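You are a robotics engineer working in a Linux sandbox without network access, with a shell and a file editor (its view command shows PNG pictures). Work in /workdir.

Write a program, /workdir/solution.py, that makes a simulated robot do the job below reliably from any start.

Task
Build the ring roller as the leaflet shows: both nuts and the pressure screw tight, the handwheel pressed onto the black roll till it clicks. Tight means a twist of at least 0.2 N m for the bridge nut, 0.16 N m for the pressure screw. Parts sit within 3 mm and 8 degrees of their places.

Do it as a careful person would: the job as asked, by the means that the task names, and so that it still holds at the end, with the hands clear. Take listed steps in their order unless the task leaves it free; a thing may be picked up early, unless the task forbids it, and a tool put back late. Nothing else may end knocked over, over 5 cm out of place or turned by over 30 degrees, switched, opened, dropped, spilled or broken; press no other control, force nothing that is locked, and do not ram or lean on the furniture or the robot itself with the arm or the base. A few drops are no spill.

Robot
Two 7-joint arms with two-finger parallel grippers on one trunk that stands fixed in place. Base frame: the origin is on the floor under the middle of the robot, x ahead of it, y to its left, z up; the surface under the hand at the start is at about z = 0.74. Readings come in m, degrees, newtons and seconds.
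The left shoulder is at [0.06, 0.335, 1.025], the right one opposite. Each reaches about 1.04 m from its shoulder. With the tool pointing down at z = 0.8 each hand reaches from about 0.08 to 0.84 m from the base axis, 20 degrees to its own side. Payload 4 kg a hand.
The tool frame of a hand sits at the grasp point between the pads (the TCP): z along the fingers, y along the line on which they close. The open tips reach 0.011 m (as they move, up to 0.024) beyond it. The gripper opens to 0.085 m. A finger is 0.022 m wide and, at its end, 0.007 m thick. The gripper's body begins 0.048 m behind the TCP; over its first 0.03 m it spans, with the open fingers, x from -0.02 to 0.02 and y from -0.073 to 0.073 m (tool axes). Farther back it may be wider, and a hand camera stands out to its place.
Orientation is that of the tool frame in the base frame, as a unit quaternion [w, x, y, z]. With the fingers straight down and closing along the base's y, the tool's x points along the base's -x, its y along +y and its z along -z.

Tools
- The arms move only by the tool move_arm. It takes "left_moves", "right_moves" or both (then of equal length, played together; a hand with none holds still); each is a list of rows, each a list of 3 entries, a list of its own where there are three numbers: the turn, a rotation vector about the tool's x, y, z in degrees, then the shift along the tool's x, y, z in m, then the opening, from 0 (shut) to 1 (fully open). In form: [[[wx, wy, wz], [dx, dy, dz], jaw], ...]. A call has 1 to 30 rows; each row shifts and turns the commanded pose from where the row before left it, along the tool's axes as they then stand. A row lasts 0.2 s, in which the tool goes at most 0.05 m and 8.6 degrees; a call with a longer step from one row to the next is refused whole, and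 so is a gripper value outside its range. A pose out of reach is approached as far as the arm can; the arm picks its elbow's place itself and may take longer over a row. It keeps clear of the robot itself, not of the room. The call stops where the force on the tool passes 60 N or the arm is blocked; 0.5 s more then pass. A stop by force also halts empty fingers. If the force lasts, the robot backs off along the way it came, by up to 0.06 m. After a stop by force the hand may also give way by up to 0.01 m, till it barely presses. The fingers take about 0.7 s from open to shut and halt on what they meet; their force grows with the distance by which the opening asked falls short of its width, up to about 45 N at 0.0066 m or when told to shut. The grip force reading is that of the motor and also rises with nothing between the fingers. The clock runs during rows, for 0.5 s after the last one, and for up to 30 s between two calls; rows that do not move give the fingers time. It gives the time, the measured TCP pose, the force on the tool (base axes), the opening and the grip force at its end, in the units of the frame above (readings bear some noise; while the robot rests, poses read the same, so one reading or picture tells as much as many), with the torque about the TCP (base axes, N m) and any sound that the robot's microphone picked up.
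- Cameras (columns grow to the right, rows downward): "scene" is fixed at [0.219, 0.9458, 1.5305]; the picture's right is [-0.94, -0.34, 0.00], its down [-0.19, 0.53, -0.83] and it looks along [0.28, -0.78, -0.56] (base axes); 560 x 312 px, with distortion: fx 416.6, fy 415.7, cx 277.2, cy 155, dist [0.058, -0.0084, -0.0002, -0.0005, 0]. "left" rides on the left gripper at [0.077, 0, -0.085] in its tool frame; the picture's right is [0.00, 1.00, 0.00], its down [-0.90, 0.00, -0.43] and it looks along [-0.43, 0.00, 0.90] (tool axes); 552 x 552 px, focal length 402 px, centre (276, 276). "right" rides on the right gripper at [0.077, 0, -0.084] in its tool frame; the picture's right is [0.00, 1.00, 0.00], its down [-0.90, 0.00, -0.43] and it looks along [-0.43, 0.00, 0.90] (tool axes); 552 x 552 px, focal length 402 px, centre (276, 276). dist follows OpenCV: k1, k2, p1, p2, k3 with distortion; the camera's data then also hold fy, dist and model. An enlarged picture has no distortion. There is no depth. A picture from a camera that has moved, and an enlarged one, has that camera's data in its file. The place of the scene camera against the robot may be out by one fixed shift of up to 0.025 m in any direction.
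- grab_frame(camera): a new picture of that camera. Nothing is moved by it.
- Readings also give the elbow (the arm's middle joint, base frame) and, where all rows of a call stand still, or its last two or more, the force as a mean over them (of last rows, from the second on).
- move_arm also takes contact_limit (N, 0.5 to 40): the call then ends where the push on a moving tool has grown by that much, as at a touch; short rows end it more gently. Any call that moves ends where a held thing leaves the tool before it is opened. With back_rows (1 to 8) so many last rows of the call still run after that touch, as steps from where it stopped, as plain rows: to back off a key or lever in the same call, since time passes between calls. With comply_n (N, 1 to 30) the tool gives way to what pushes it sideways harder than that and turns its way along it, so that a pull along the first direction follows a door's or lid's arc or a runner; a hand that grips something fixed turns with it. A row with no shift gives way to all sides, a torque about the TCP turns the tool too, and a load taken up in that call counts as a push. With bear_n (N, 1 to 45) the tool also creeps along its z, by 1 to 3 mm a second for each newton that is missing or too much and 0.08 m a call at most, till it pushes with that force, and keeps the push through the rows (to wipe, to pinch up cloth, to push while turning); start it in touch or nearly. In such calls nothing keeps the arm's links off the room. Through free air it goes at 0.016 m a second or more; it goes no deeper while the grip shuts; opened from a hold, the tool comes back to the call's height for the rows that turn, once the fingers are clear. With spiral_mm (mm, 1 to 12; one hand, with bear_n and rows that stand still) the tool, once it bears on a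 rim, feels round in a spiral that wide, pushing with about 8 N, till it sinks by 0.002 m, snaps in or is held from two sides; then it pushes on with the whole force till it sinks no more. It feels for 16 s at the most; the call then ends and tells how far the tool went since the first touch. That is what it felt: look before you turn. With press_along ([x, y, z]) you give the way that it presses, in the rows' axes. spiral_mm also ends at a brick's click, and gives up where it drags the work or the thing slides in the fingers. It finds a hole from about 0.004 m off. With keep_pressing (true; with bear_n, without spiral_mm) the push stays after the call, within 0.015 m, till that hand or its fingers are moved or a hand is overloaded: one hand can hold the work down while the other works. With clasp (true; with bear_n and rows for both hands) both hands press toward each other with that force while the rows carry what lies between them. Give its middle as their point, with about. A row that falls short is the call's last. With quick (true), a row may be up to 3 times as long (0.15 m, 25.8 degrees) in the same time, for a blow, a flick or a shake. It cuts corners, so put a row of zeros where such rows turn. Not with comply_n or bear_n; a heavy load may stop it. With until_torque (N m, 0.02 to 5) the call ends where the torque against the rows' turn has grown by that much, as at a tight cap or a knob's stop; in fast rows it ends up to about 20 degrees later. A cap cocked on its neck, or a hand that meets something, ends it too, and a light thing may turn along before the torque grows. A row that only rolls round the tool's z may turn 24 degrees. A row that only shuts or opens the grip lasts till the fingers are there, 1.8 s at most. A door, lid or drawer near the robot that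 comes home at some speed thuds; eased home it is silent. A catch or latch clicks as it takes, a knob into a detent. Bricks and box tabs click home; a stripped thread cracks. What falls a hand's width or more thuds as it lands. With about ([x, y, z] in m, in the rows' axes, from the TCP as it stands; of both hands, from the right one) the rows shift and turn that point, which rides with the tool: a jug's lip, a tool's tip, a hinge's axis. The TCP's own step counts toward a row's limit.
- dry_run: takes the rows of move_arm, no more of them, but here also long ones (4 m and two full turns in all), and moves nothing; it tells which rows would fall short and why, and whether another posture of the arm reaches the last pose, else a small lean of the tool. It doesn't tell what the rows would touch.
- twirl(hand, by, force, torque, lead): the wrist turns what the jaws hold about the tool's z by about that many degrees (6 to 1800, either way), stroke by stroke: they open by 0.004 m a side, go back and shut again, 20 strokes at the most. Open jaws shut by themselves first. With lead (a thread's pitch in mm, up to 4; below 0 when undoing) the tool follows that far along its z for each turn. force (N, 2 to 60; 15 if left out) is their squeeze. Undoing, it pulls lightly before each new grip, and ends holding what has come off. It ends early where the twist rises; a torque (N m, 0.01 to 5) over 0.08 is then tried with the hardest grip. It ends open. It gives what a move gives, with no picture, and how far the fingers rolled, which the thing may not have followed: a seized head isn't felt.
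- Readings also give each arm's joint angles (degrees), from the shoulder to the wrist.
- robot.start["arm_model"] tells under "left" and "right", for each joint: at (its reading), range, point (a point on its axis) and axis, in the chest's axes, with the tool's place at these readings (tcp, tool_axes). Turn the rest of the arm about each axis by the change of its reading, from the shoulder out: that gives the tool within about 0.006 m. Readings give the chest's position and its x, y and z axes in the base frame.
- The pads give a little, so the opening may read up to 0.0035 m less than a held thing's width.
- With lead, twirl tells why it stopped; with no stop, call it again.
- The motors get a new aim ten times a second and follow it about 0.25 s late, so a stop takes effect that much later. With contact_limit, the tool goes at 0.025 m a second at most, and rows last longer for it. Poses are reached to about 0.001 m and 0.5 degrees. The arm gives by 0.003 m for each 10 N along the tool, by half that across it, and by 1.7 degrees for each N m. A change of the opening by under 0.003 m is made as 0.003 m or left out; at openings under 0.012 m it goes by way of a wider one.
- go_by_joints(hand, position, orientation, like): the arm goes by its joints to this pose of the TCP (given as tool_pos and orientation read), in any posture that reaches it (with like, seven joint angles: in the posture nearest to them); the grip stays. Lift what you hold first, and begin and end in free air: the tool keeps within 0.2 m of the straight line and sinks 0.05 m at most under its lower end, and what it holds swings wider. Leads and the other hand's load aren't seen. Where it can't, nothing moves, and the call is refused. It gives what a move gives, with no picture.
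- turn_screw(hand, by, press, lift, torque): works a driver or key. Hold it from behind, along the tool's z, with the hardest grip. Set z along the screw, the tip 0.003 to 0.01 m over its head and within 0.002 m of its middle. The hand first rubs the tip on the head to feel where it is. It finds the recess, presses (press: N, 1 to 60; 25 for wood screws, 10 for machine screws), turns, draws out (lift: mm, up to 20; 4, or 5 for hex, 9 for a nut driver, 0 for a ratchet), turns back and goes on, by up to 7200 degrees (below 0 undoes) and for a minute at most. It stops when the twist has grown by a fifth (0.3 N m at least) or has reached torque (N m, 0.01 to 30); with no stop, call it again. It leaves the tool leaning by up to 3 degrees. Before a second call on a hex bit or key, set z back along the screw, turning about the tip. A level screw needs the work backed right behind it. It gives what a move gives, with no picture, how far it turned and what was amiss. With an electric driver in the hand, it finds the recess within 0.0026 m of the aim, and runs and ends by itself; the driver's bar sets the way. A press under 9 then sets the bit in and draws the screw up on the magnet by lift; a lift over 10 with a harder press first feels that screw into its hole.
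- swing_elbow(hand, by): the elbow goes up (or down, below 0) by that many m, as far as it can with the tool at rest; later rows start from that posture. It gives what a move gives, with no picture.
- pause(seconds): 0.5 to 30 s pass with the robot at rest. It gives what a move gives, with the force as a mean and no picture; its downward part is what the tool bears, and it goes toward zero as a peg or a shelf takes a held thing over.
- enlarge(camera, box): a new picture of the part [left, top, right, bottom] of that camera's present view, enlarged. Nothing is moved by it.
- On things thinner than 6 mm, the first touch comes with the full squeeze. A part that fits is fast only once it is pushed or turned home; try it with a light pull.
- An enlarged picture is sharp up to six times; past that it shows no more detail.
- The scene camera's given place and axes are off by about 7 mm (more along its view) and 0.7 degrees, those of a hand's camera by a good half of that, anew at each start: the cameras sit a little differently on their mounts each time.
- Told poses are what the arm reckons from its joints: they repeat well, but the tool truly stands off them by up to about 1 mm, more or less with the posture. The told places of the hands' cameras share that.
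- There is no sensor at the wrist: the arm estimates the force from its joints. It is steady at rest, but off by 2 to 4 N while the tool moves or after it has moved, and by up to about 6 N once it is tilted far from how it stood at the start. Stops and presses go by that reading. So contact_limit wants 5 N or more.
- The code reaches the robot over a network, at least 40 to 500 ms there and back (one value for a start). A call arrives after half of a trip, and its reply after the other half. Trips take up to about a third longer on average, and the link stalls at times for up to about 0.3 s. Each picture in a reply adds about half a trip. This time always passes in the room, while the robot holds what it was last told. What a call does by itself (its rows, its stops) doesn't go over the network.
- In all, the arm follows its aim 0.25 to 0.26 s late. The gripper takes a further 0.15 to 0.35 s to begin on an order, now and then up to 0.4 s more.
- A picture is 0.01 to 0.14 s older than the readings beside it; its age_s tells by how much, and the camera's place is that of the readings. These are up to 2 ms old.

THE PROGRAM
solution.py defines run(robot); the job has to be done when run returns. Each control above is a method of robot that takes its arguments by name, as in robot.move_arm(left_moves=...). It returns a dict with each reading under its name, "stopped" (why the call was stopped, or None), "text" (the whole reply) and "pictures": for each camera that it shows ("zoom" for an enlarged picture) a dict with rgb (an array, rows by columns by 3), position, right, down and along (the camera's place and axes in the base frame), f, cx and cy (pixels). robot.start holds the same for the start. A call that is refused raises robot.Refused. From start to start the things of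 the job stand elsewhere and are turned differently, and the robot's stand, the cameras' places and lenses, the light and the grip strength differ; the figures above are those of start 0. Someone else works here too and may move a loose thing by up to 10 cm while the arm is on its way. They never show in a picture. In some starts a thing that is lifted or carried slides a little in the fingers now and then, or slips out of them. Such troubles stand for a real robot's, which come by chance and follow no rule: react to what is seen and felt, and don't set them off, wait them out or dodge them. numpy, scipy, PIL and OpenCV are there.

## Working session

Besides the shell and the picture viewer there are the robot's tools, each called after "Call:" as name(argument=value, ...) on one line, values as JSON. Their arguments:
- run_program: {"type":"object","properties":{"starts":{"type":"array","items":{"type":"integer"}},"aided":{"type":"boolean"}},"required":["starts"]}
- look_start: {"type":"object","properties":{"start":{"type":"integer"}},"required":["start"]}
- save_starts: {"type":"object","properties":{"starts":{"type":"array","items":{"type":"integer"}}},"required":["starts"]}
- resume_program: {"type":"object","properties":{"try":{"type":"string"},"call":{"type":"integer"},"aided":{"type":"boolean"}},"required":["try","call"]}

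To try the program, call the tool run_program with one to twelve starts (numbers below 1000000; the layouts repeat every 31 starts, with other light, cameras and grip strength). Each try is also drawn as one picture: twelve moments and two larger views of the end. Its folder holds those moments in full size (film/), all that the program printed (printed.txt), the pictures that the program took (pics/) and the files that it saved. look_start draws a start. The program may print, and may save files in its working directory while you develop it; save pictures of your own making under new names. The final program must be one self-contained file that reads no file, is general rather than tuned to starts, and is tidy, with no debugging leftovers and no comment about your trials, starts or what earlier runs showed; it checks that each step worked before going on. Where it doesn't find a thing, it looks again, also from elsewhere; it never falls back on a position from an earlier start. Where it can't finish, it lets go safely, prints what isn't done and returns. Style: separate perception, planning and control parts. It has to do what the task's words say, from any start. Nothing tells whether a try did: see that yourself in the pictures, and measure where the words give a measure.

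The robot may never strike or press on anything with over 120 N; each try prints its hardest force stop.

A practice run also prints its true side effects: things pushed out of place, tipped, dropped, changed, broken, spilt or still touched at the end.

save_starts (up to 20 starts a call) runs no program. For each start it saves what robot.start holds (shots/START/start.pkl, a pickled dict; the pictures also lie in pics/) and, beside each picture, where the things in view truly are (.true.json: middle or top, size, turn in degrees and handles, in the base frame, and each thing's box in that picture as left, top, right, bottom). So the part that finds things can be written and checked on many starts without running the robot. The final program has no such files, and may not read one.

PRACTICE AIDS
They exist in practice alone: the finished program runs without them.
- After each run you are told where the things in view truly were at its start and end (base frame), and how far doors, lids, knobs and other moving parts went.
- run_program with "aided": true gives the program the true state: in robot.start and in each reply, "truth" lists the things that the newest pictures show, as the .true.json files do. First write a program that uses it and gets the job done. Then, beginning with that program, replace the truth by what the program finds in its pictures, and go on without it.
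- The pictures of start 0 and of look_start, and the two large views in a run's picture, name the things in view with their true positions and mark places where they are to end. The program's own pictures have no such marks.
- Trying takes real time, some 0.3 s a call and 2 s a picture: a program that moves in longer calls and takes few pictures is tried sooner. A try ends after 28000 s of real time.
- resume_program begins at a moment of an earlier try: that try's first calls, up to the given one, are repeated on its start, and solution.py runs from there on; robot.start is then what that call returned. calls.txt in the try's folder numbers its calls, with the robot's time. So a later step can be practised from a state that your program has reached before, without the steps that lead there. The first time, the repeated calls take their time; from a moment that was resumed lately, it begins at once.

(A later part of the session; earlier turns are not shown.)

```bash
cd /workdir && cat dev/src/20_see.py dev/src/25_find.py
```

```text
# ======================================================================================
# Perception
# ======================================================================================

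WIDE_SEARCH = np.array([12, 9, 6, 4, 3, 2, 1.4, 1, 0.7, 0.5]) * MM
NEAR_SEARCH = np.array([3, 2.2, 1.6, 1.2, 0.9, 0.7, 0.5, 0.4]) * MM
SURE, LIKELY = 0.6, 0.35


class View:
    """A picture with its camera's pose (x right, y down, z along the view)."""

    def __init__(self, picture):
        self.rgb = np.ascontiguousarray(picture["rgb"])
        self.f, self.centre = picture["f"], np.array([picture["cx"], picture["cy"]]) - 0.5
        axes = np.array([picture["right"], picture["down"], picture["along"]], float).T
        self.told = pose_of(Rotation.from_matrix(axes).as_matrix(), picture["position"])
        self.camera = self.told
        self.size = np.array(self.rgb.shape[1::-1])
        self.blockers = []
        self.tint = np.zeros(2)
        self._slopes = {}

    @property
    def eye(self):
        return self.camera[:3, 3]

    def pixels(self, local):
        return self.f * local[..., :2] / np.maximum(local[..., 2:], 1e-3) + self.centre

    def project(self, points):
        return self.pixels(apply(inverse(self.camera), points))

    def shows(self, pixels, margin=3):
        return ((pixels > margin) & (pixels < self.size - 1 - margin)).all(-1)

    def ray(self, pixels):
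        flat = (np.asarray(pixels, float) - self.centre) / self.f
        return np.concatenate([flat, np.ones_like(flat[..., :1])], -1) @ self.camera[:3, :3].T

    def at_height(self, pixels, z):
        ray = self.ray(pixels)
        return self.eye + ray * (z - self.eye[2]) / np.minimum(ray[..., 2:], -1e-3)

    def scale(self, point):
        """Pixels to the metre at a point."""
        return self.f / max(apply(inverse(self.camera), point)[2], 0.02)

    def slopes(self, blur):
        """The picture's colour gradients in x and y, in units of a just clear edge."""
        if blur not in self._slopes:
            tones = np.log(cv2.GaussianBlur(self.rgb.astype(np.float32), (0, 0), blur) + 12)
            tones += 1.0 * (tones - tones.mean(2, keepdims=True))
            slopes = [cv2.Sobel(tones, cv2.CV_32F, dx, 1 - dx, scale=blur / 8) for dx in (1, 0)]
            grain = float(np.median(np.linalg.norm(slopes[0][::3, ::3], axis=2)))
            self._slopes[blur] = [slope / (0.02 + 2 * grain) for slope in slopes]
        return self._slopes[blur]

    def silhouette(self, solid, pose, step=1, corner=(0, 0), size=None):
        """The solid's mask, in the picture shrunk by step, or in a window of that."""
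        mask = np.zeros(tuple(self.size // step if size is None else size)[::-1], np.uint8)
        local = apply(inverse(self.camera) @ pose, np.vstack(solid.pieces))
        if local[:, 2].max() > 0.01:
            corners = np.clip((self.pixels(local) + 0.5) / step - 0.5 - corner, -3e4, 3e4)
            for piece in np.split((corners * 8).astype(np.int32), solid.cuts):
                cv2.fillConvexPoly(mask, cv2.convexHull(piece), 1, shift=3)
        return mask > 0

    def covered(self, bodies=(), margin=3):
        """The mask of what the blockers and further bodies cover."""
        mask = np.zeros(self.size[::-1], bool)
        for solid, pose in list(self.blockers) + list(bodies):
            mask |= self.silhouette(solid, pose)
        return cv2.dilate(mask.astype(np.uint8), np.ones((2 * margin + 1,) * 2)) > 0

    def ground(self, origin):
        """For each pixel, the x and y that it shows at the level of the origin, in its axes."""
        pixels = np.dstack(np.meshgrid(*(np.arange(count) for count in self.size)))
        return apply(inverse(origin), self.at_height(pixels, origin[2, 3]))[..., :2]

    def edges(self, shape, pose, others=()):
        """The shape's edge points that this view shows, their pixels and their normals."""
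        points, along = shape.outline(apply(inverse(pose), self.eye))
        world = apply(pose, points)
        pixels = self.project(world)
        run = self.project(apply(pose, points + 1e-4 * along)) - pixels
        keep = self.shows(pixels) & (np.linalg.norm(run, axis=1) > 2e-5 * self.scale(pose[:3, 3]))
        for solid, place in list(self.blockers) + list(others):
            back = inverse(place)
            seen, eye = apply(back, world[keep]), apply(back, self.eye)
            if len(seen) and near_sight(solid, seen, eye):
                keep[keep] = ~solid.hides(seen, eye)
        return points[keep], pixels[keep], unit(run[keep]) @ np.array([[0, 1.0], [-1, 0]])

    def match(self, pixels, normals, reach):
        """For each edge point, the offset along its normal to the likeliest edge in the
        picture, and how clear that edge is (0 to 1)."""
        if not len(pixels):
            return np.zeros(0), np.zeros(0)
        blur = 1.0 if reach < 7 else 2.0 if reach < 20 else 4.0
        step = 0.6 * blur
        offsets = step * np.arange(-int(reach / step) - 1, int(reach / step) + 2)
        spots = (pixels[:, None] + offsets[None, :, None] * normals[:, None]).astype(np.float32)
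        gx, gy = (cv2.remap(s, spots, None, cv2.INTER_LINEAR) for s in self.slopes(blur))
        nx, ny = normals[:, 0, None, None], normals[:, 1, None, None]
        across = np.linalg.norm(gx * nx + gy * ny, axis=2)
        aslant = np.linalg.norm(gy * nx - gx * ny, axis=2)
        before, middle, after = across[:, :-2], across[:, 1:-1], across[:, 2:]
        power = np.maximum(middle - 1.5 * aslant[:, 1:-1], 0) ** 2
        clear = power / (power + 1) * ((middle >= before) & (middle > after))
        fine = offsets[1:-1] + step * np.clip(
            0.5 * (before - after) / np.minimum(before - 2 * middle + after, -1e-6), -0.5, 0.5)
        best = np.argmax(clear * (1 + 0.1 * np.log1p(power)) * np.exp(-(fine / reach) ** 2), 1)
        rows = np.arange(len(pixels))
        return fine[rows, best], clear[rows, best]


def near_sight(solid, points, eye):
    """Whether the solid's bounding ball comes near the sight lines to the points."""
    lines = points - eye
    share = np.clip(lines @ (solid.middle - eye) / np.sum(lines ** 2, 1), 0, 1)
    return np.linalg.norm(eye + share[:, None] * lines - solid.middle, axis=1).min() < solid.radius


def fit_pose(shape, pose, views, reaches, others=(), give=(20, 0.02), prior=None):
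    """Moves the shape till its edges lie on those in the views.

    reaches are the search widths of the rounds. give is how far, in degrees and metres (one
    figure each, or one for each base axis), the pose is expected to be from the prior.
    Gives the pose and the share of its edges that were found.
    """
    prior = pose if prior is None else prior
    stiffness = 1 / np.r_[np.radians(give[0]) * np.ones(3), give[1] * np.ones(3)] ** 2
    for reach in reaches:
        pivot = apply(pose, shape.middle)
        rows, misses, weights, widths = [], [], [], []
        for view in views:
            points, pixels, normals = view.edges(shape, pose, others)
            scale = view.scale(pivot)
            width = max(reach * scale, 1.8)
            offsets, clear = view.match(pixels, normals, width)
            world = apply(pose, points)
            local = apply(inverse(view.camera), world)
            slope = np.c_[normals, -np.sum(normals * local[:, :2], 1) / local[:, 2]]
            slope = (slope * view.f / local[:, 2:]) @ view.camera[:3, :3].T / scale
            rows.append(np.c_[np.cross(world - pivot, slope), slope])
            misses.append(offsets / scale)
            weights.append(clear)
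            widths.append(np.full(len(clear), width / scale))
        rows, misses, weights, widths = (np.concatenate(a) for a in (rows, misses, weights, widths))
        off = np.r_[vector_of(pose @ inverse(prior)), pivot - apply(prior, shape.middle)]
        step = np.zeros(6)
        for spread in (0.7, 0.45, 0.3):
            trust = weights / (1 + ((misses - rows @ step) / (spread * widths)) ** 2) ** 2
            trust = trust / (1.5 * widths) ** 2
            step = np.linalg.solve((rows.T * trust) @ rows + np.diag(stiffness),
                                   (rows.T * trust) @ misses - stiffness * off)
        pose = shift(*(pivot + step[3:])) @ pose_of(rotation_of(step[:3]), (0, 0, 0)) \
            @ shift(*-pivot) @ pose
    return pose, edge_score(shape, pose, views, others)


def edge_score(shape, pose, views, others=(), reach=0.5 * MM):
    """The share of the shape's edges that lie on edges in the views."""
    scores = []
    for view in views:
        _, pixels, normals = view.edges(shape, pose, others)
        width = max(reach * view.scale(apply(pose, shape.middle)), 1.5)
        offsets, clear = view.match(pixels, normals, width)
        scores.append(clear * np.exp(-(offsets / width) ** 2))
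    scores = np.concatenate(scores)
    return float(scores.sum() / max(len(scores), 25))



def tones(view):
    """For each pixel how much redder than green and greener than blue it is, and how light."""
    logs = np.log(cv2.GaussianBlur(view.rgb.astype(np.float32), (0, 0), 1.0) + 8)
    return (logs[..., 0] - logs[..., 1] - view.tint[0], logs[..., 1] - logs[..., 2] - view.tint[1],
            logs.mean(2))


def colour_mask(view, colour):
    red, yellow, light = tones(view)
    if colour == "green":
        return (red < -0.25) & (yellow > 0.2 - 0.2 * (red + 0.6) * (red < -0.6))
    if colour == "yellow":
        return (yellow > 0.5) & (red > -0.1) & (red < 0.9 * yellow)
    if colour == "red":
        return (red > 0.36) & (yellow < 0.12 + 0.3 * red)
    return (red + yellow < 0.18 + 0.1 * (light < 4.2)) & (red > -0.2)


def board_tint(view, origin):
    """The camera's colour cast, from the bare wood before the frame."""
    spots = np.array(list(itertools.product(np.arange(-0.2, 0.2, 0.005),
                                            np.arange(-0.18, 0.12, 0.005), [0])))
    pixels = view.project(apply(origin, spots))
    columns, rows = pixels[view.shows(pixels)].astype(int).T
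    red, yellow, light = (tone[rows, columns] for tone in tones(view))
    wood = (red > 0) & (red < 0.3) & (yellow > 0.15) & (yellow < 0.45) & (light > 4.5)
    if wood.sum() < 100:
        return view.tint
    return view.tint + np.median([red[wood], yellow[wood]], axis=1) - (0.14, 0.27)


def blobs(view, mask, level, least_area):
    """The patches of a mask as (middle pixel, radius in pixels), the largest first."""
    joined = cv2.morphologyEx(mask.astype(np.uint8), cv2.MORPH_OPEN, np.ones((2, 2)))
    joined = cv2.morphologyEx(joined, cv2.MORPH_CLOSE, np.ones((5, 5)))
    _, _, stats, _ = cv2.connectedComponentsWithStats(joined)
    found = []
    for left, top, width, height, area in sorted(stats[1:].tolist(), key=lambda row: -row[4]):
        middle = np.array([left + width / 2, top + height / 2])
        if area > max(least_area * view.scale(view.at_height(middle, level)) ** 2, 30):
            found.append((middle, np.hypot(width, height) / 2))
    return found


def match_outlines(view, likeness, solid, poses, roam):
    """Slides the solid from each pose, level and by up to roam pixels, to where its silhouette
    best covers what looks like it (likeness, 0 to 1). Gives (contrast, pose), best first."""
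    middle = apply(poses[0], solid.middle)
    step = max(1, int(solid.radius * view.scale(middle) / 22))
    size = view.size // step
    small = cv2.resize(likeness[:size[1] * step, :size[0] * step].astype(np.float32), size,
                       interpolation=cv2.INTER_AREA)
    half, roam = int(1.3 * solid.radius * view.scale(middle) / step) + 5, int(roam / step) + 2
    results = []
    for pose in poses:
        middle = apply(pose, solid.middle)
        pixel = view.project(middle)
        corner = np.round(pixel / step).astype(int) - half
        inside = view.silhouette(solid, pose, step, corner, (2 * half, 2 * half))
        ring = (cv2.dilate(inside.astype(np.uint8), np.ones((7, 7))) > 0) & ~inside
        kernel = (inside / max(inside.sum(), 1) - ring / max(ring.sum(), 1)).astype(np.float32)
        area = cv2.warpAffine(small, np.c_[np.eye(2), roam - corner], (2 * (half + roam),) * 2,
                              borderValue=0.3)
        _, contrast, _, best = cv2.minMaxLoc(cv2.matchTemplate(area, kernel, cv2.TM_CCORR))
        there = view.at_height(pixel + (np.array(best) - roam) * step, middle[2])
        results.append((contrast, moved(pose, there - middle)))
    return sorted(results, key=lambda result: -result[0])


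def find_frame(view, level):
    """The frame's rough pose in a view, its y away from the robot, and how well it matches."""
    green = colour_mask(view, "green")
    likeness = np.where(view.covered(), 0.3, green)
    best = 0.0, None
    for middle, radius in blobs(view, green, level, (50 * MM) ** 2)[:4]:
        pose = shift(*view.at_height(middle, level + 0.03)[:2], level)
        for yaws, roam in ((range(0, 180, 12), 0.06), (range(-12, 13, 3), 0.02), ((-2, 0, 2), 0.01)):
            contrast, pose = match_outlines(view, likeness, FRAME.shape,
                                            [pose @ turn(Z, yaw) for yaw in yaws],
                                            roam * view.scale(pose[:3, 3]))[0]
        if contrast > best[0]:
            best = contrast, pose @ turn(Z, 180 * (pose[:2, 1] @ pose[:2, 3] < 0))
    return best


def calibrate(views, pose):
    """Finds how a hand's camera sits on its mount, and the frame's pose, from views of the
    frame that were taken with the hand turned differently."""
    sightings = []
    for view in views:
        seen, _ = fit_pose(FRAME.shape, pose, [view], WIDE_SEARCH, give=(3, 0.012))
        points, pixels, normals = view.edges(FRAME.shape, seen)
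        sightings.append((view, points, pixels, normals / view.scale(pose[:3, 3]) / MM))
    looseness = np.r_[np.tile([0.03] * 3 + [0.02] * 3, 2),
                      np.tile([0.003] * 3 + [0.0012] * 3, len(views))]

    def misses(values):
        mount, motion, *slacks = (small_motion(six) for six in values.reshape(-1, 6))
        return np.concatenate([values / looseness] + [
            np.sum((view.pixels(apply(inverse(view.told @ mount @ slack) @ pose @ motion, points))
                    - pixels) * normals, 1)
            for slack, (view, points, pixels, normals) in zip(slacks, sightings)])

    values = least_squares(misses, np.zeros(len(looseness)), x_scale=MM, max_nfev=12).x
    return small_motion(values[:6]), pose @ small_motion(values[6:12])


def find_leaflet(view, bench):
    """The pose of the leaflet behind the frame, by its white margin against the table, and
    the share of its edges that were found."""
    frame = [(FRAME.shape, bench.origin)]
    red = np.where(view.covered(frame), np.nan, np.clip(tones(view)[0], 0.04, 0.16))
    rim = np.array([(x, 0, 0) for x in np.linspace(-0.2, 0.2, 30)]
                   + [(x, 0, z) for x in (-0.2, 0.2) for z in np.linspace(0, 0.12, 10)])
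    outward = np.array([-Z] * 30 + [-X] * 10 + [X] * 10)
    rim = rim + 0.0125 * outward * (1, 0, 0)
    inner, outer = (apply(turn(X, -30), rim + by * outward) for by in (-0.007, 0.009))
    shifts = box(np.arange(-0.12, 0.12, 0.005), np.arange(0.12, 0.32, 0.005), [TABLE_LEVEL])
    best = -np.inf, None
    for yaw in range(-20, 21, 2):
        tone = []
        for points in (inner, outer):
            pixels = view.project(apply(bench.origin, apply(turn(Z, yaw), points) + shifts[:, None]))
            columns, rows = np.clip(pixels, 0, view.size - 1).astype(int).transpose(2, 0, 1)
            tone.append(np.where(view.shows(pixels), red[rows, columns], np.nan))
        contrast = np.nansum(tone[1] - tone[0], 1)
        if contrast.max() > best[0]:
            best = contrast.max(), bench.origin @ shift(*shifts[contrast.argmax()]) @ turn(Z, yaw)
    return fit_pose(CARD, best[1], [view], WIDE_SEARCH[2:-2], frame,
                    give=((0.1, 0.1, 3), (0.01, 0.01, 0.2 * MM)))


def lowest(shape, pose):
    return float(apply(pose, shape.corners)[:, 2].min())


def rested(shape, rotation, spot):
    """The pose of a shape so turned whose middle lies over a spot on a surface."""
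    pose = moved(rotation, spot - apply(rotation, shape.middle))
    return moved(pose, Z * (spot[2] - lowest(shape, pose)))


def attitudes(kind, any_way):
    """The rotations in which a part is looked for: its rests, or all round."""
    rests = kind.rests
    if any_way:
        rests = [turn(Y, tilt) @ turn(Z, spin) for tilt in range(20, 180, 23)
                 for spin in range(0, 1 if kind.turned else 180, 30)]
    for rest in rests:
        upright = abs(rest[2, 2]) > 0.999
        span = 360 if not upright else 1 if kind.turned else 180
        for yaw in range(0, span, 20 if any_way else 12):
            yield turn(Z, yaw) @ rest


def judge(view, likeness, kind, pose, others, reaches):
    """Fits a part from a first guess. Gives a merit from 0 to 1, and the pose."""
    pose, score = fit_pose(kind.shape, pose, [view], reaches, others, give=(25, 0.012))
    inside = view.silhouette(kind.shape, pose)
    width = 2 * int(2 * MM * view.scale(pose[:3, 3])) + 3
    ring = (cv2.dilate(inside.astype(np.uint8), np.ones((width, width))) > 0) & ~inside
    if not inside.any() or not ring.any():
        return 0.0, pose
    return score * float(np.clip(likeness[inside].mean() - 0.6 * likeness[ring].mean(), 0, 1)), pose


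def levelled(view, kind, pose, others):
    """The pose fitted anew as one of the part's rests, if it is very near to one."""
    for rest in kind.rests:
        for variant in alike(kind, pose, 180):
            up = variant[:3, :3] @ rest[2, :3]
            if angle_between(up, Z) < 4:
                middle = apply(pose, kind.shape.middle)
                level = shift(*middle) @ swing(up, Z) @ shift(*-middle) @ pose
                return fit_pose(kind.shape, level, [view], NEAR_SEARCH[-3:], others,
                                give=((0.1, 0.1, 5), 0.005))[0]
    return pose


def likeness_to(view, colour, bench, without=()):
    """How much each pixel looks like a part of that colour that is not yet known."""
    known = [(part.kind.shape, part.pose) for part in bench.parts
             if part.kind.colour == colour and part not in without]
    mask = colour_mask(view, colour)
    return np.where(view.covered(), 0.3, np.where(view.covered(known, 1), 0.3 * mask, mask))


def recognise(view, bench, kinds, point, radius, without=()):
    """The part that best explains a patch of colour round a point: (merit, kind, pose)."""
    likeness, others = likeness_to(view, kinds[0].colour, bench, without), bench.bodies(without)
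    roam = (0.6 * radius + 0.008) * view.scale(point)
    best = 0.0, None, None
    for any_way in (False, True):
        guesses = []
        for kind in kinds:
            poses = [rested(kind.shape, rotation, bench.floor(point))
                     for rotation in attitudes(kind, any_way)]
            matches = match_outlines(view, likeness, kind.shape, poses, roam)
            guesses += [(contrast, kind, pose) for contrast, pose in matches[:16]]
        guesses.sort(key=lambda guess: -guess[0])
        fits = [judge(view, likeness, kind, pose, others, NEAR_SEARCH[:4]) + (kind,)
                for contrast, kind, pose in guesses[:20] if contrast > max(0.25, guesses[0][0] - 0.2)]
        for _, pose, kind in sorted(fits, key=lambda fit: -fit[0])[:3]:
            merit, pose = judge(view, likeness, kind, pose, others, NEAR_SEARCH[2:])
            if merit > best[0]:
                best = merit, kind, levelled(view, kind, pose, others)
        if best[0] > SURE:
            break
    return best


def in_free_view(view, points, room=0.025):
    """Which points the view shows with some room to its border and the fingers."""
    free = np.pad(~view.covered(), 1).astype(np.uint8)
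    room_px = cv2.distanceTransform(free, cv2.DIST_L2, 3)[1:-1, 1:-1]
    pixels = view.project(points)
    columns, rows = np.clip(pixels, 0, view.size - 1).astype(int).T
    ranges = np.linalg.norm(points - view.eye, axis=1)
    return view.shows(pixels) & (room_px[rows, columns] > room * view.f / ranges) & (ranges < 0.65)


def strange_patches(view, bench, colours=("yellow", "red", "grey")):
    """The patches on the bench that no known thing explains: (colour, point, radius)."""
    ground, level = view.ground(bench.origin), bench.origin[2, 3] + 0.012
    free = ((ground > WORK_SPAN[0] + 0.008) & (ground < WORK_SPAN[1])).all(2)
    margin = int(2 * MM * view.scale(view.at_height(view.size / 2, level))) + 1
    patches = []
    for colour in colours:
        known = [(part.kind.shape, part.pose) for part in bench.parts
                 if colour in (part.kind.colour, "grey")] + [(LEAFLET, bench.leaflet)]
        known += [(FRAME.shape, bench.origin)] * (colour == "grey")
        mask = colour_mask(view, colour) & free & ~view.covered(known, margin)
        for middle, radius in blobs(view, mask, level, (12 * MM) ** 2):
            point = view.at_height(middle, level)
            patches.append((colour, point, radius / view.scale(point)))
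    return patches


def is_gone(view, bench, part):
    """Whether the view shows a part's place, with no such part in it."""
    if not in_free_view(view, apply(part.pose, part.kind.shape.middle[None]))[0]:
        return False
    inside = view.silhouette(part.kind.shape, part.pose)
    shown = inside & ~view.covered(bench.bodies([part]), 0)
    return shown.sum() > 0.6 * inside.sum() and colour_mask(view, part.kind.colour)[shown].mean() < 0.3


def surroundings(part, margin):
    """Points round a part, for a picture that shows it with a margin."""
    corners = apply(part.pose, part.kind.shape.corners)
    return corners + margin * unit(corners - corners.mean(0))


def nearest_alike(kind, pose, like):
    """Of the poses in which a part is just as in this one, the one nearest to another."""
    return min(alike(kind, pose, 1), key=lambda variant: angle_apart(variant, like))


def locate(view, bench, part):
    """Where a loose part is now, at or near its known pose: (merit, pose)."""
    likeness, others = likeness_to(view, part.kind.colour, bench, [part]), bench.bodies([part])
    merit, pose = judge(view, likeness, part.kind, part.pose, others, NEAR_SEARCH)
    if merit > SURE:
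        return merit, levelled(view, part.kind, pose, others)
    middle = apply(part.pose, part.kind.shape.middle)
    other_merit, _, other = recognise(view, bench, [part.kind], middle, 0.02, [part])
    if other_merit > merit + 0.02:
        return other_merit, nearest_alike(part.kind, other, part.pose)
    return merit, levelled(view, part.kind, pose, others)


def locate_in_hand(view, part, tool):
    """The pose of a held part, near that expected unless it has slid: (score, pose)."""
    shape = part.kind.shape
    pose, score = fit_pose(shape, part.pose, [view], NEAR_SEARCH[1:], give=(2, 1.2 * MM))
    return score, pose


def locate_host(view, bench, kind, pose):
    """The pose of the frame, or of another thing that takes a part, in a close view."""
    others = [(part.kind.shape, part.pose) for part in bench.parts if part.kind is not kind]
    pose, score = fit_pose(kind.shape, pose, [view], NEAR_SEARCH, others, give=(0.5, 2 * MM))
    return score, pose


def locate_seated(view, bench, part, seated):
    """The pose of a part that should be in its seat: (score, pose)."""
    pose, score = fit_pose(part.kind.shape, seated, [view], NEAR_SEARCH, bench.bodies([part]),
                           give=(2, (0.5 * MM, 0.5 * MM, 3 * MM)))
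    return score, pose
```

```bash
cd /workdir && cat dev/src/30_plan.py
```

```text
# ======================================================================================
# Planning
# ======================================================================================

UPPER_ARM, FOREARM, HAND_LENGTH, LONGEST_SPAN = 0.4208, 0.3143, 0.3095, 0.725
JOINT_LIMITS = np.radians([(-160, 160), (-120, 120), (-155, 155), (14, 141), (-155, 155),
                           (-114, 114), (-152, 152)])
TIGHT, ROOMY, WIDE = 1.5 * MM, 4.5 * MM, 12 * MM
FINGER_GAPS = np.array([8, 5.5, 3.5]) * MM
LOOK_BACK, CRUISE = 70 * MM, 45 * MM
REGRIP_COST = 12.0
DOWN = turn(X, 180)


class Arm:
    """An arm's kinematics."""

    def __init__(self, model, chest):
        self.at = np.radians(model["at"])
        self.points = apply(chest, model["point"])
        self.axes = unit(model["axis"]) @ chest[:3, :3].T
        self.tool = chest @ pose_of(np.transpose(model["tool_axes"]), model["tcp"])
        self.shoulder = np.r_[self.points[0, :2], self.points[1, 2]]
        self.senses = np.round(self.chain(np.zeros(7))[2].sum(1))

    def chain(self, joints):
        """The tool's pose, and a point on each joint and its axis."""
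        link, points, axes = np.eye(4), [], []
        for point, axis, angle in zip(self.points, self.axes, joints - self.at):
            points.append(link[:3, :3] @ point + link[:3, 3])
            axes.append(link[:3, :3] @ axis)
            rotation = cv2.Rodrigues(axis * angle)[0]
            link = link @ pose_of(rotation, point - rotation @ point)
        return link @ self.tool, np.array(points), np.array(axes)

    def skeleton(self, joints):
        """Points along the upper arm, the forearm and the hand."""
        tool, points, _ = self.chain(joints)
        bends = [points[1], points[3], points[5], tool[:3, 3]]
        return np.vstack([np.linspace(a, b, 6)[1:] for a, b in zip(bends, bends[1:])])

    def track(self, joints, tools):
        """The joint angles along a path of the tool, or None if the arm can't follow it."""
        low, high = np.minimum(JOINT_LIMITS[:, 0], joints), np.maximum(JOINT_LIMITS[:, 1], joints)
        track = []
        for goal in tools:
            for _ in range(3):
                tool, points, axes = self.chain(joints)
                miss = np.r_[vector_of(goal @ inverse(tool)), goal[:3, 3] - tool[:3, 3]]
                rates = np.r_[axes.T, np.cross(axes, tool[:3, 3] - points).T]
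                joints = joints + rates.T @ np.linalg.solve(rates @ rates.T + 1e-5 * np.eye(6), miss)
            if np.abs(miss).max() > 0.004 or (joints < low - 0.03).any() or (joints > high + 0.03).any():
                return None
            track.append(joints)
        return track

    def posture(self, tools):
        """The joint angles for each tool pose, with the elbow straight up."""
        out = tools[..., :3, 3] - HAND_LENGTH * tools[..., :3, 2] - self.shoulder
        span = np.linalg.norm(out, axis=-1)
        heading = np.arctan2(out[..., 1], out[..., 0])
        elbow = np.arccos(np.clip((span ** 2 - UPPER_ARM ** 2 - FOREARM ** 2)
                                  / (2 * UPPER_ARM * FOREARM), -1, 1))
        pitch = np.arccos(out[..., 2] / span) - np.arctan2(FOREARM * np.sin(elbow),
                                                           UPPER_ARM + FOREARM * np.cos(elbow))
        side = np.stack([-np.sin(heading), np.cos(heading), 0 * heading], -1)
        forearm = np.cross(side, Z) * np.sin(pitch + elbow)[..., None] + np.multiply.outer(
            np.cos(pitch + elbow), Z)
        wrist = np.stack([np.cross(side, forearm), side, forearm], -2) @ tools[..., :3, :3]
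        return self.senses * np.stack([
            heading, pitch, 0 * pitch, elbow, np.arctan2(wrist[..., 1, 2], wrist[..., 0, 2]),
            np.arccos(np.clip(wrist[..., 2, 2], -1, 1)),
            np.arctan2(-wrist[..., 2, 1], wrist[..., 2, 0])], -1)

    def strain(self, tools):
        """A cost for each tool pose: infinite where the arm can't take it."""
        _, _, _, elbow, roll, bend, twist = np.moveaxis(np.abs(np.degrees(self.posture(tools))), -1, 0)
        out = tools[..., :2, 3] - HAND_LENGTH * tools[..., :2, 2] - self.shoulder[:2]
        cost = np.maximum([(41 - elbow) / 7, (elbow - 122) / 5, (roll - 60) / 20, (bend - 95) / 5,
                           (35 - bend) / 8, (twist - 90) / 15], 0).sum(0)
        fine = ((elbow > 20.5) & (elbow < 137) & (roll < 105) & (bend > 18) & (bend < 108)
                & (twist < 140) & (np.linalg.norm(out, axis=-1) > 0.26))
        return np.where(fine, cost, np.inf)

    def within_reach(self, tool):
        """The tool pose, leaned about the tool's centre if the arm is too short for it."""
        back = self.shoulder - tool[:3, 3]
        length = np.linalg.norm(back)
        cosine = (length ** 2 + HAND_LENGTH ** 2 - LONGEST_SPAN ** 2) / (2 * length * HAND_LENGTH)
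        excess = angle_between(-tool[:3, 2], back) - np.degrees(np.arccos(np.clip(cosine, -1, 1)))
        lean = turn(np.cross(back, tool[:3, 2]), max(excess, 0))
        return pose_of(lean[:3, :3] @ tool[:3, :3], tool[:3, 3])


@functools.cache
def skin(solid, spacing):
    """Points all over a solid's surface, its corners among them."""
    points = []
    for piece in solid.pieces:
        for triangle in piece[ConvexHull(piece).simplices]:
            count = int(2 * np.linalg.norm(triangle - np.roll(triangle, 1, 0), axis=1).max() / spacing) + 1
            shares = np.argwhere(np.add.outer(np.arange(count + 1), np.arange(count + 1)) <= count)
            points.append(triangle[0] + shares / count @ (triangle[1:] - triangle[0]))
    points = np.vstack(points)
    points = points[np.unique(np.round(points / spacing) + 0.0, axis=0, return_index=True)[1]]
    points = np.vstack(solid.pieces + [points])
    return points[solid.gap(points) > -MM].astype(np.float32)


def finger_skin(opening):
    millimetres = int(round(min(opening, FULL_OPENING) / MM))
    return np.vstack([skin(fingers(millimetres), 7 * MM), skin(PALM, 7 * MM)])


@functools.lru_cache(maxsize=400)
def relief(solid, pose_bytes, margin):
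    """The heights of a solid's top, grown by a margin, as (window of the map, heights)."""
    pose, patches = np.frombuffer(pose_bytes).reshape(4, 4), []
    for piece, faces in zip(solid.pieces, solid.faces):
        corners = apply(pose, piece)
        low, high = (np.clip(np.round((end - Terrain.CORNER) / MM), 0, Terrain.CELLS - 1).astype(int)
                     for end in (corners.min(0)[:2] - margin, corners.max(0)[:2] + margin))
        x, y = (Terrain.CORNER[k] + MM * np.arange(low[k], high[k] + 1) for k in (0, 1))
        top = np.full((len(x), len(y)), corners[:, 2].max() + margin)
        bottom = np.full_like(top, -1)
        for normal, offset in zip(faces[:, :3] @ pose[:3, :3].T, faces[:, 3]):
            room = np.subtract.outer(margin - offset + normal @ pose[:3, 3] - normal[0] * x, normal[1] * y)
            if normal[2] >= 0:
                top = np.minimum(top, room / max(normal[2], 1e-6))
            else:
                bottom = np.maximum(bottom, room / min(normal[2], -1e-6))
        patches.append((np.s_[low[0]:high[0] + 1, low[1]:high[1] + 1],
                        np.where(top >= bottom, top, -1).astype(np.float32)))
    return patches


class Terrain:
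    """The heights of all that is on the bench, to the millimetre, for keeping clear of it."""
    CORNER, CELLS = np.array([-0.85, -0.4]), np.array([1500, 1000])

    def __init__(self, bench, without=()):
        self.back = inverse(bench.origin)
        self.bodies = [(BOARD, bench.origin)] + bench.bodies(without)
        self._maps = {}

    def heights(self, margin):
        if margin not in self._maps:
            heights = np.full(self.CELLS, CRUISE if margin == WIDE else TABLE_LEVEL + margin, np.float32)
            for solid, pose in self.bodies:
                for window, top in relief(solid, (self.back @ pose).tobytes(), margin):
                    np.maximum(heights[window], top, out=heights[window])
            right, behind = ((WALLS - 0.03 - self.CORNER) / MM).astype(int)
            heights[right:], heights[:, behind:] = 9, 9
            self._maps[margin] = heights
        return self._maps[margin]

    def shortfall(self, poses, points, margin):
        """For each pose, how far it has to rise for the points that ride with it to keep the
        margin; below zero if they keep it already."""
        poses = (self.back @ np.reshape(poses, (-1, 4, 4))).astype(np.float32)
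        heights, rises = self.heights(margin), [np.zeros(0)]
        for start in range(0, len(poses), 500):
            batch = poses[start:start + 500]
            spots = batch[:, :3, :3] @ np.asarray(points, np.float32).T + batch[:, :3, 3:]
            i, j = (np.clip(((spots[:, k] - float(self.CORNER[k])) * 1000 + 0.5).astype(np.int32),
                            0, self.CELLS[k] - 1) for k in (0, 1))
            rises.append((heights[i, j] - spots[:, 2]).max(1))
        return np.concatenate(rises)

    def clear(self, poses, points, margin):
        return self.shortfall(poses, points, margin) < 0

    def fits_hand(self, tools, width, gap=FINGER_GAPS[-1], margin=TIGHT):
        """For each tool pose, whether the hand has room to shut on and let go of that width."""
        tools = np.reshape(tools, (-1, 4, 4))
        fits = np.ones(len(tools), bool)
        for points, room in ((finger_skin(width), margin), (skin(HAND_BODY, 16 * MM), 8 * MM),
                             (finger_skin(width + 2 * gap), margin)):
            fits[fits] = self.clear(tools[fits], points, room)
        return fits

    def in_sight(self, tools, targets):
        """For each tool pose, whether nothing stands between its camera and its target."""
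        eyes = (np.reshape(tools, (-1, 4, 4)) @ CAMERA_IN_TOOL)[:, :3, 3]
        spots = np.tile(np.eye(4), (12, len(eyes), 1, 1))
        spots[..., :3, 3] = targets + (np.linspace(0.015, 0.125, 12)[:, None, None]
                                       * unit(eyes - targets))
        return self.clear(spots, [0 * Z], TIGHT).reshape(12, -1).all(0)

    def opening_for(self, tool, width):
        """The widest of the usual openings round a part that the hand has room for."""
        gap = next((gap for gap in FINGER_GAPS if self.fits_hand(tool, width, gap, ROOMY / 2)[0]),
                   FINGER_GAPS[-1])
        return min(width + 2 * gap, FULL_OPENING)

    def fits_arm(self, skeleton):
        local = apply(self.back, skeleton[:-4])
        return bool((local[:, :2] < WALLS - 0.09).all()
                    and self.clear(np.eye(4), skeleton[:-4] - 0.09 * Z, WIDE)[0])


@dataclasses.dataclass
class Grasps:
    """Ways to hold a part: the tool's poses in its axes, the widths, and how poor each is."""
    poses: np.ndarray
    widths: np.ndarray
    costs: np.ndarray


@functools.cache
def grasps_of(kind):
    """All grasps in which the pads cover enough of the part's gripping faces."""
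    found = []
    for closing, width, patches in kind.grips:
        across = np.abs(np.cross(closing, Z))
        spots = MM * np.array([u * across + z * Z for (u0, u1), (z0, z1) in patches
                               for u in np.arange(u0, u1 + 0.1) for z in np.arange(z0, z1 + 0.1)])
        middle, inset = spots.mean(0), (2.5 if kind.turned else 1.0) * MM
        for angle, sign in itertools.product(range(0, 360, 10), (1, -1)):
            ahead = apply(turn(closing, angle), -Z)
            axes = np.array([np.cross(sign * closing, ahead), sign * closing, ahead])
            local = (spots - middle) @ axes.T
            for aside, past in MM * np.array(list(itertools.product((0, -6, 6), (0, 2, 4, 6, 9)))):
                inward = np.minimum(past - local[:, 2], PAD_HALF_WIDTH - np.abs(local[:, 0] - aside))
                held = inward >= inset
                spread = np.sqrt(local[held].var(0).sum()) if held.any() else 0
                if spread > 1.7 * MM:
                    position = middle + aside * axes[0] + (past - tip_reach(width * MM)) * ahead
                    cost = (8 * MM / spread + 8 * MM / inward[held].mean() + abs(aside) / (8 * MM)
                            + np.linalg.norm(local[held].mean(0)) / (6 * MM))
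                    found.append((pose_of(axes.T, position), width * MM, cost))
    poses, widths, costs = (np.array(column) for column in zip(*found))
    return Grasps(poses, widths, costs - costs.min())


def alike(kind, pose, step=10):
    """The poses in which a part looks and fits just as in this one."""
    if kind.turned:
        up = pose[2, :3]
        pose = pose @ turn(Z, np.degrees(np.arctan2(up[1], up[0])) * (np.hypot(*up[:2]) > 0.01))
    poses = [pose @ turn(Z, spin) for spin in range(0, 360, step if kind.turned else 180)]
    return np.array(poses + [other @ turn(Y, 180) for other in poses if kind is IDLER])


@dataclasses.dataclass
class Goal:
    """A pose to take a part to: a seat, or a place to put it down and take a new grip."""
    pose: np.ndarray
    seat: Seat = None
    costs: np.ndarray = None
    tools: np.ndarray = None


def holds(kind, grasps, pose, arms, terrain=None, seat=None):
    """For each arm and grasp, the cost and the tool pose of holding a part in that pose.

    Without a terrain, the part is taken to lie on open, level ground.
    """
    tools = alike(kind, pose, 10 if terrain else 30)[:, None] @ grasps.poses
    tilts = np.degrees(np.arccos(np.clip(-tools[..., 2, 2], -1, 1)))
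    variant, grasp = np.nonzero(tilts < 63)
    tried, tilts = tools[variant, grasp], tilts[variant, grasp]
    shifts = [np.eye(4), shift(z=seat.depth + 0.03 if seat else 0.03)]
    if seat and seat.pitch:
        shifts += [pose @ turn(Z, angle) @ inverse(pose) for angle in (-25, 25)]
    strains = np.array([np.max([arm.strain(by @ tried) for by in shifts]
                               + [arm.strain(tried @ shift(z=-LOOK_BACK * (not seat)))], 0)
                        for arm in arms])
    strains += (tilts / 22) ** 2
    if seat and seat.pitch:
        strains += np.where(tilts > 3, 2 * REGRIP_COST + tilts / 2, 0)
    for width in np.unique(grasps.widths):
        rows = np.flatnonzero((grasps.widths[grasp] == width) & np.isfinite(strains).any(0))
        if terrain:
            fits = terrain.fits_hand(tried[rows], width)
            cramped = ~terrain.fits_hand(tried[rows[fits]], width, FINGER_GAPS[1], ROOMY)
            strains[:, rows[fits][cramped]] += 1.5
            if seat:
                hidden = ~terrain.in_sight(shift(z=seat.depth) @ tried[rows],
                                           apply(pose, kind.shape.middle) + 0.012 * Z)
                strains[:, rows[hidden]] += 3
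        else:
            corners = np.vstack([fingers(int(width / MM)).corners, HAND_BODY.corners + 6 * MM * Z])
            depth = (tried[rows, 2, :3] @ corners.T).min(1) + tried[rows, 2, 3]
            fits = depth > lowest(kind.shape, pose) + TIGHT
        strains[:, rows[~fits]] = np.inf
    costs = np.full((len(arms),) + tools.shape[:2], np.inf)
    costs[:, variant, grasp] = strains
    return costs.min(1), tools[costs.argmin(1), np.arange(len(grasps.poses))]


def berths(kind, bench, terrain):
    """The free places where a part can be put down for a new grip."""
    if kind in (IDLER, DRIVE, WHEEL):
        cradles = ([at(370, -105, 29) @ TO_BACK] if kind is WHEEL
                   else [at(x, 58, 24) @ way for x in CRADLES for way in (TO_FRONT, TO_BACK)])
        return [Goal(bench.origin @ place) for place in cradles
                if terrain.clear(bench.origin @ place, [(0, 0, 0.005)], TIGHT)[0]]
    room = kind.shape.radius + 0.025
    pad = np.vstack([circle(radius, 3 * MM, 40) for radius in np.arange(0, room, 0.008)])
    spots = np.array([bench.origin @ shift(x, y) for x in np.arange(-0.36, 0.37, 0.03)
                      for y in np.arange(BOARD_SPAN[0, 1] + room - 0.01, BOARD_SPAN[1, 1] - room, 0.02)])
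    before_frame, chosen = apply(bench.origin, (0, -0.13, 0)), []
    for spot in sorted(spots[terrain.clear(spots, pad, TIGHT)],
                       key=lambda spot: np.linalg.norm(spot[:3, 3] - before_frame)):
        if len(chosen) < 5 and all(distance(spot, other) > 0.11 for other in chosen):
            chosen.append(spot)
    goals = [Goal(rested(kind.shape, pose_of(spot[:3, :3]) @ turn(Z, yaw) @ rest, spot[:3, 3]))
             for spot in chosen for rest in kind.berths
             for yaw in range(0, 360 if rest is not UPRIGHT else 1 if kind.turned else 180, 45)]
    if kind is SCREW and bench.host(IN_STAND) is not None:
        goals.append(Goal(bench.host(IN_STAND) @ IN_STAND.place, IN_STAND))
    return goals


@dataclasses.dataclass
class Leg:
    """One carry of a part: which arm, where it grips and how wide, and where the part goes."""
    cost: float
    arm: int
    tool: np.ndarray
    width: float
    goal: Goal
    end: np.ndarray


def first_leg(part, seat, bench, arms, dislikes):
    """The first carry on the cheapest way of a part into a seat; None if there is no way.

    dislikes are tool poses that have gone badly, and are avoided if possible.
    """
    kind, grasps, terrain = part.kind, grasps_of(part.kind), Terrain(bench, [part])
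    pick_costs, picks = holds(kind, grasps, part.pose, arms, terrain)
    for other in dislikes:
        pick_costs = pick_costs + 4 * (np.sum(picks[..., :3, :3] * other[:3, :3], (2, 3)) > 2.9)
    goals = [Goal(bench.host(seat) @ seat.place, seat)]
    goals[0].costs, goals[0].tools = holds(kind, grasps, goals[0].pose, arms, terrain, seat)
    if (pick_costs + grasps.costs + goals[0].costs).min() > REGRIP_COST + 2:
        for goal in berths(kind, bench, terrain):
            goal.costs = holds(kind, grasps, goal.pose, arms)[0]
            goals.append(goal)
    while True:
        costs = np.array([goal.costs for goal in goals])
        to_go = np.r_[0, np.full(len(goals) - 1, np.inf)]
        for _ in range(3):
            onward = (costs + to_go[:, None, None]).min(0) + grasps.costs
            to_go[1:] = (costs[1:] + onward).min((1, 2), initial=np.inf) + REGRIP_COST
        totals = pick_costs + grasps.costs + costs + to_go[:, None, None]
        index, arm, grasp = np.unravel_index(totals.argmin(), totals.shape)
        goal = goals[index]
        if np.isinf(totals.min()):
            return None
        if goal.tools is not None:
            return Leg(totals.min(), arm, picks[arm, grasp], grasps.widths[grasp], goal,
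                       goal.tools[arm, grasp])
        goal.costs, goal.tools = holds(kind, grasps, goal.pose, arms, terrain, goal.seat)


def place_to_let_go(part, grip, width, bench, arm):
    """Where a part can be put down as it is now held: (goal, tool pose), or None."""
    terrain = Terrain(bench, [part])
    grasp = Grasps(inverse(grip)[None], np.array([width]), np.zeros(1))
    options = [(holds(part.kind, grasp, goal.pose, [arm], terrain, goal.seat), goal)
               for goal in berths(part.kind, bench, terrain)]
    options = [(costs.item() + 3 * (goal.pose[2, 2] < 0.9), goal, tools[0, 0])
               for (costs, tools), goal in options if np.isfinite(costs.item())]
    return min(options, key=lambda option: option[0])[1:] if options else None


def rows_between(start, end, step=0.04):
    """How many rows of a move it takes from one pose to another."""
    return max(distance(start, end) / step, angle_apart(start, end) / 8)


def straight(start, end, step=0.04):
    """The poses, a row apart, along the straight way from start to end."""
    count = int(rows_between(start, end, step)) + 1
    return [blend(start, end, (k + 1) / count) for k in range(count)]


def respaced(poses, rows):
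    """The same way, from its first pose to its last, in even steps of at most so many rows."""
    marks = np.cumsum([0] + [rows_between(a, b) + 1e-9 for a, b in zip(poses, poses[1:])])
    places = np.interp(np.linspace(0, marks[-1], int(marks[-1] / rows) + 2), marks, range(len(poses)))
    firsts = np.minimum(places.astype(int), len(poses) - 2)
    return [blend(poses[k], poses[k + 1], place - k) for k, place in zip(firsts, places)]


def roof(heights):
    """The lowest line without a dip that lies on or over the heights and their neighbours."""
    heights = maximum_filter1d(heights, 3)
    spots = np.r_[np.c_[np.arange(len(heights)), heights], [(0, -1), (len(heights) - 1, -1)]]
    ridge = np.sort(ConvexHull(spots).vertices)[:-2]
    return np.interp(np.arange(len(heights)), ridge, heights[ridge])


def arch(arm, poses, points, terrain):
    """The way raised till the points that ride with the tool keep clear; None if it can't be."""
    for _ in range(4):
        rises = terrain.shortfall(poses, points, WIDE)
        if rises.max() <= 0:
            return poses
        if rises.max() > 0.35:
            break
        lifts = roof(np.maximum(rises + 2 * MM, 0))
        poses = [arm.within_reach(moved(pose, lift * Z)) for pose, lift in zip(poses, lifts)]
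    return None


def plan_path(arm, joints, start, end, points, terrain, other_arm):
    """A way for the tool, up, over and down, on which the points that ride with it and the
    arm keep clear of the bench and of the other arm's skeleton; None if there is none."""
    goal = arm.posture(end)
    swept = [arm.chain(joints + share * (goal - joints))[0] for share in np.linspace(0, 1, 13)]
    swept = respaced([start] + swept[1:-1] + [end], 0.4)
    bows = np.sin(np.linspace(0, np.pi, len(swept)))
    outward = unit((start[:3, 3] + end[:3, 3] - 2 * arm.shoulder) * (1, 1, 0))
    for bulge in (0, -0.06, 0.06, -0.13, 0.13, -0.2):
        over = arch(arm, [arm.within_reach(moved(pose, bow * bulge * outward))
                          for pose, bow in zip(swept, bows)], points, terrain)
        if over is None:
            continue
        up, down = ([arm.within_reach(step) for step in
                     respaced([pose, pose_of(pose[:3, :3], top[:3, 3])], 0.9)[:-1]] + [top]
                    for pose, top in ((start, over[0]), (end, over[-1])))
        path = (up[1:] * (distance(start, over[0]) > MM) + respaced(over, 0.98)
                + down[::-1] * (distance(end, over[-1]) > MM))
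        path = [step for a, b in zip([start] + path, path) for step in straight(a, b, 0.045)]
        track = arm.track(joints, path)
        if track and all(terrain.fits_arm(skeleton) and cdist(skeleton, other_arm).min() > 0.17
                         for skeleton in map(arm.skeleton, track[2:])):
            return path
    return None


@functools.cache
def hand_attitudes():
    return np.array([turn(Z, heading) @ turn(Y, lean) @ turn(Z, roll - heading) @ DOWN
                     for lean in (0, 18, 36, 52) for heading in range(0, 360 if lean else 1, 30)
                     for roll in range(0, 360, 30)])


def viewpoints(arm, tool, target, ranges, towards, terrain):
    """Tool poses from which the camera has a target in free view, and their costs.

    The camera is to look about in the direction towards, from the first of the ranges.
    """
    cameras = hand_attitudes() @ CAMERA_IN_TOOL
    sights = cameras[:, :3, :3] @ unit((0, -0.25, 1))
    askew = np.degrees(np.arccos(np.clip(sights @ unit(towards), -1, 1)))
    tools, costs = np.tile(hand_attitudes(), (len(ranges), 1, 1, 1)), []
    for k, reach in enumerate(ranges):
        tools[k, :, :3, 3] = target - reach * sights - cameras[:, :3, 3]
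        costs.append(arm.strain(tools[k]) + (askew / 18) ** 2 + 1.5 * k)
    tools, costs = tools.reshape(-1, 4, 4), np.concatenate(costs)
    costs += np.arccos(np.clip((np.sum(tools[:, :3, :3] * tool[:3, :3], (1, 2)) - 1) / 2, -1, 1))
    costs += 3 * np.linalg.norm(tools[:, :3, 3] - tool[:3, 3], axis=1)
    usable = np.isfinite(costs)
    usable[usable] = terrain.clear(tools[usable] @ shift(z=0.02), whole_hand(FULL_OPENING), WIDE)
    return tools[usable], costs[usable]


def whole_hand(opening):
    return np.vstack([finger_skin(opening), skin(HAND_BODY, 16 * MM)])


def lane_of(arm, joints, goal):
    """Points in the room that an arm sweeps on its way to a tool pose."""
    return np.vstack([arm.skeleton(step) for step in np.linspace(joints, arm.posture(goal), 6)])


def resting_places(arm, lane, bench):
    """Tool poses in which an arm is out of the other's lane and off the walls, best first."""
    places = []
    for heading in np.sign(arm.shoulder[1]) * np.arange(-30, 111, 10):
        pose = shift(*arm.shoulder[:2], bench.origin[2, 3] + 0.3) @ turn(Z, heading) @ shift(0.36) @ DOWN
        if (apply(inverse(bench.origin), pose[:3, 3])[:2] < WALLS - 0.19).all():
            skeleton = arm.skeleton(arm.posture(pose))
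            room = min(cdist(skeleton, lane).min(), 0.4) + min(distance(pose, bench.origin), 0.7) / 4
            places.append((abs(heading) / 2000 - room, len(places), pose))
    return [pose for _, _, pose in sorted(places)]
```

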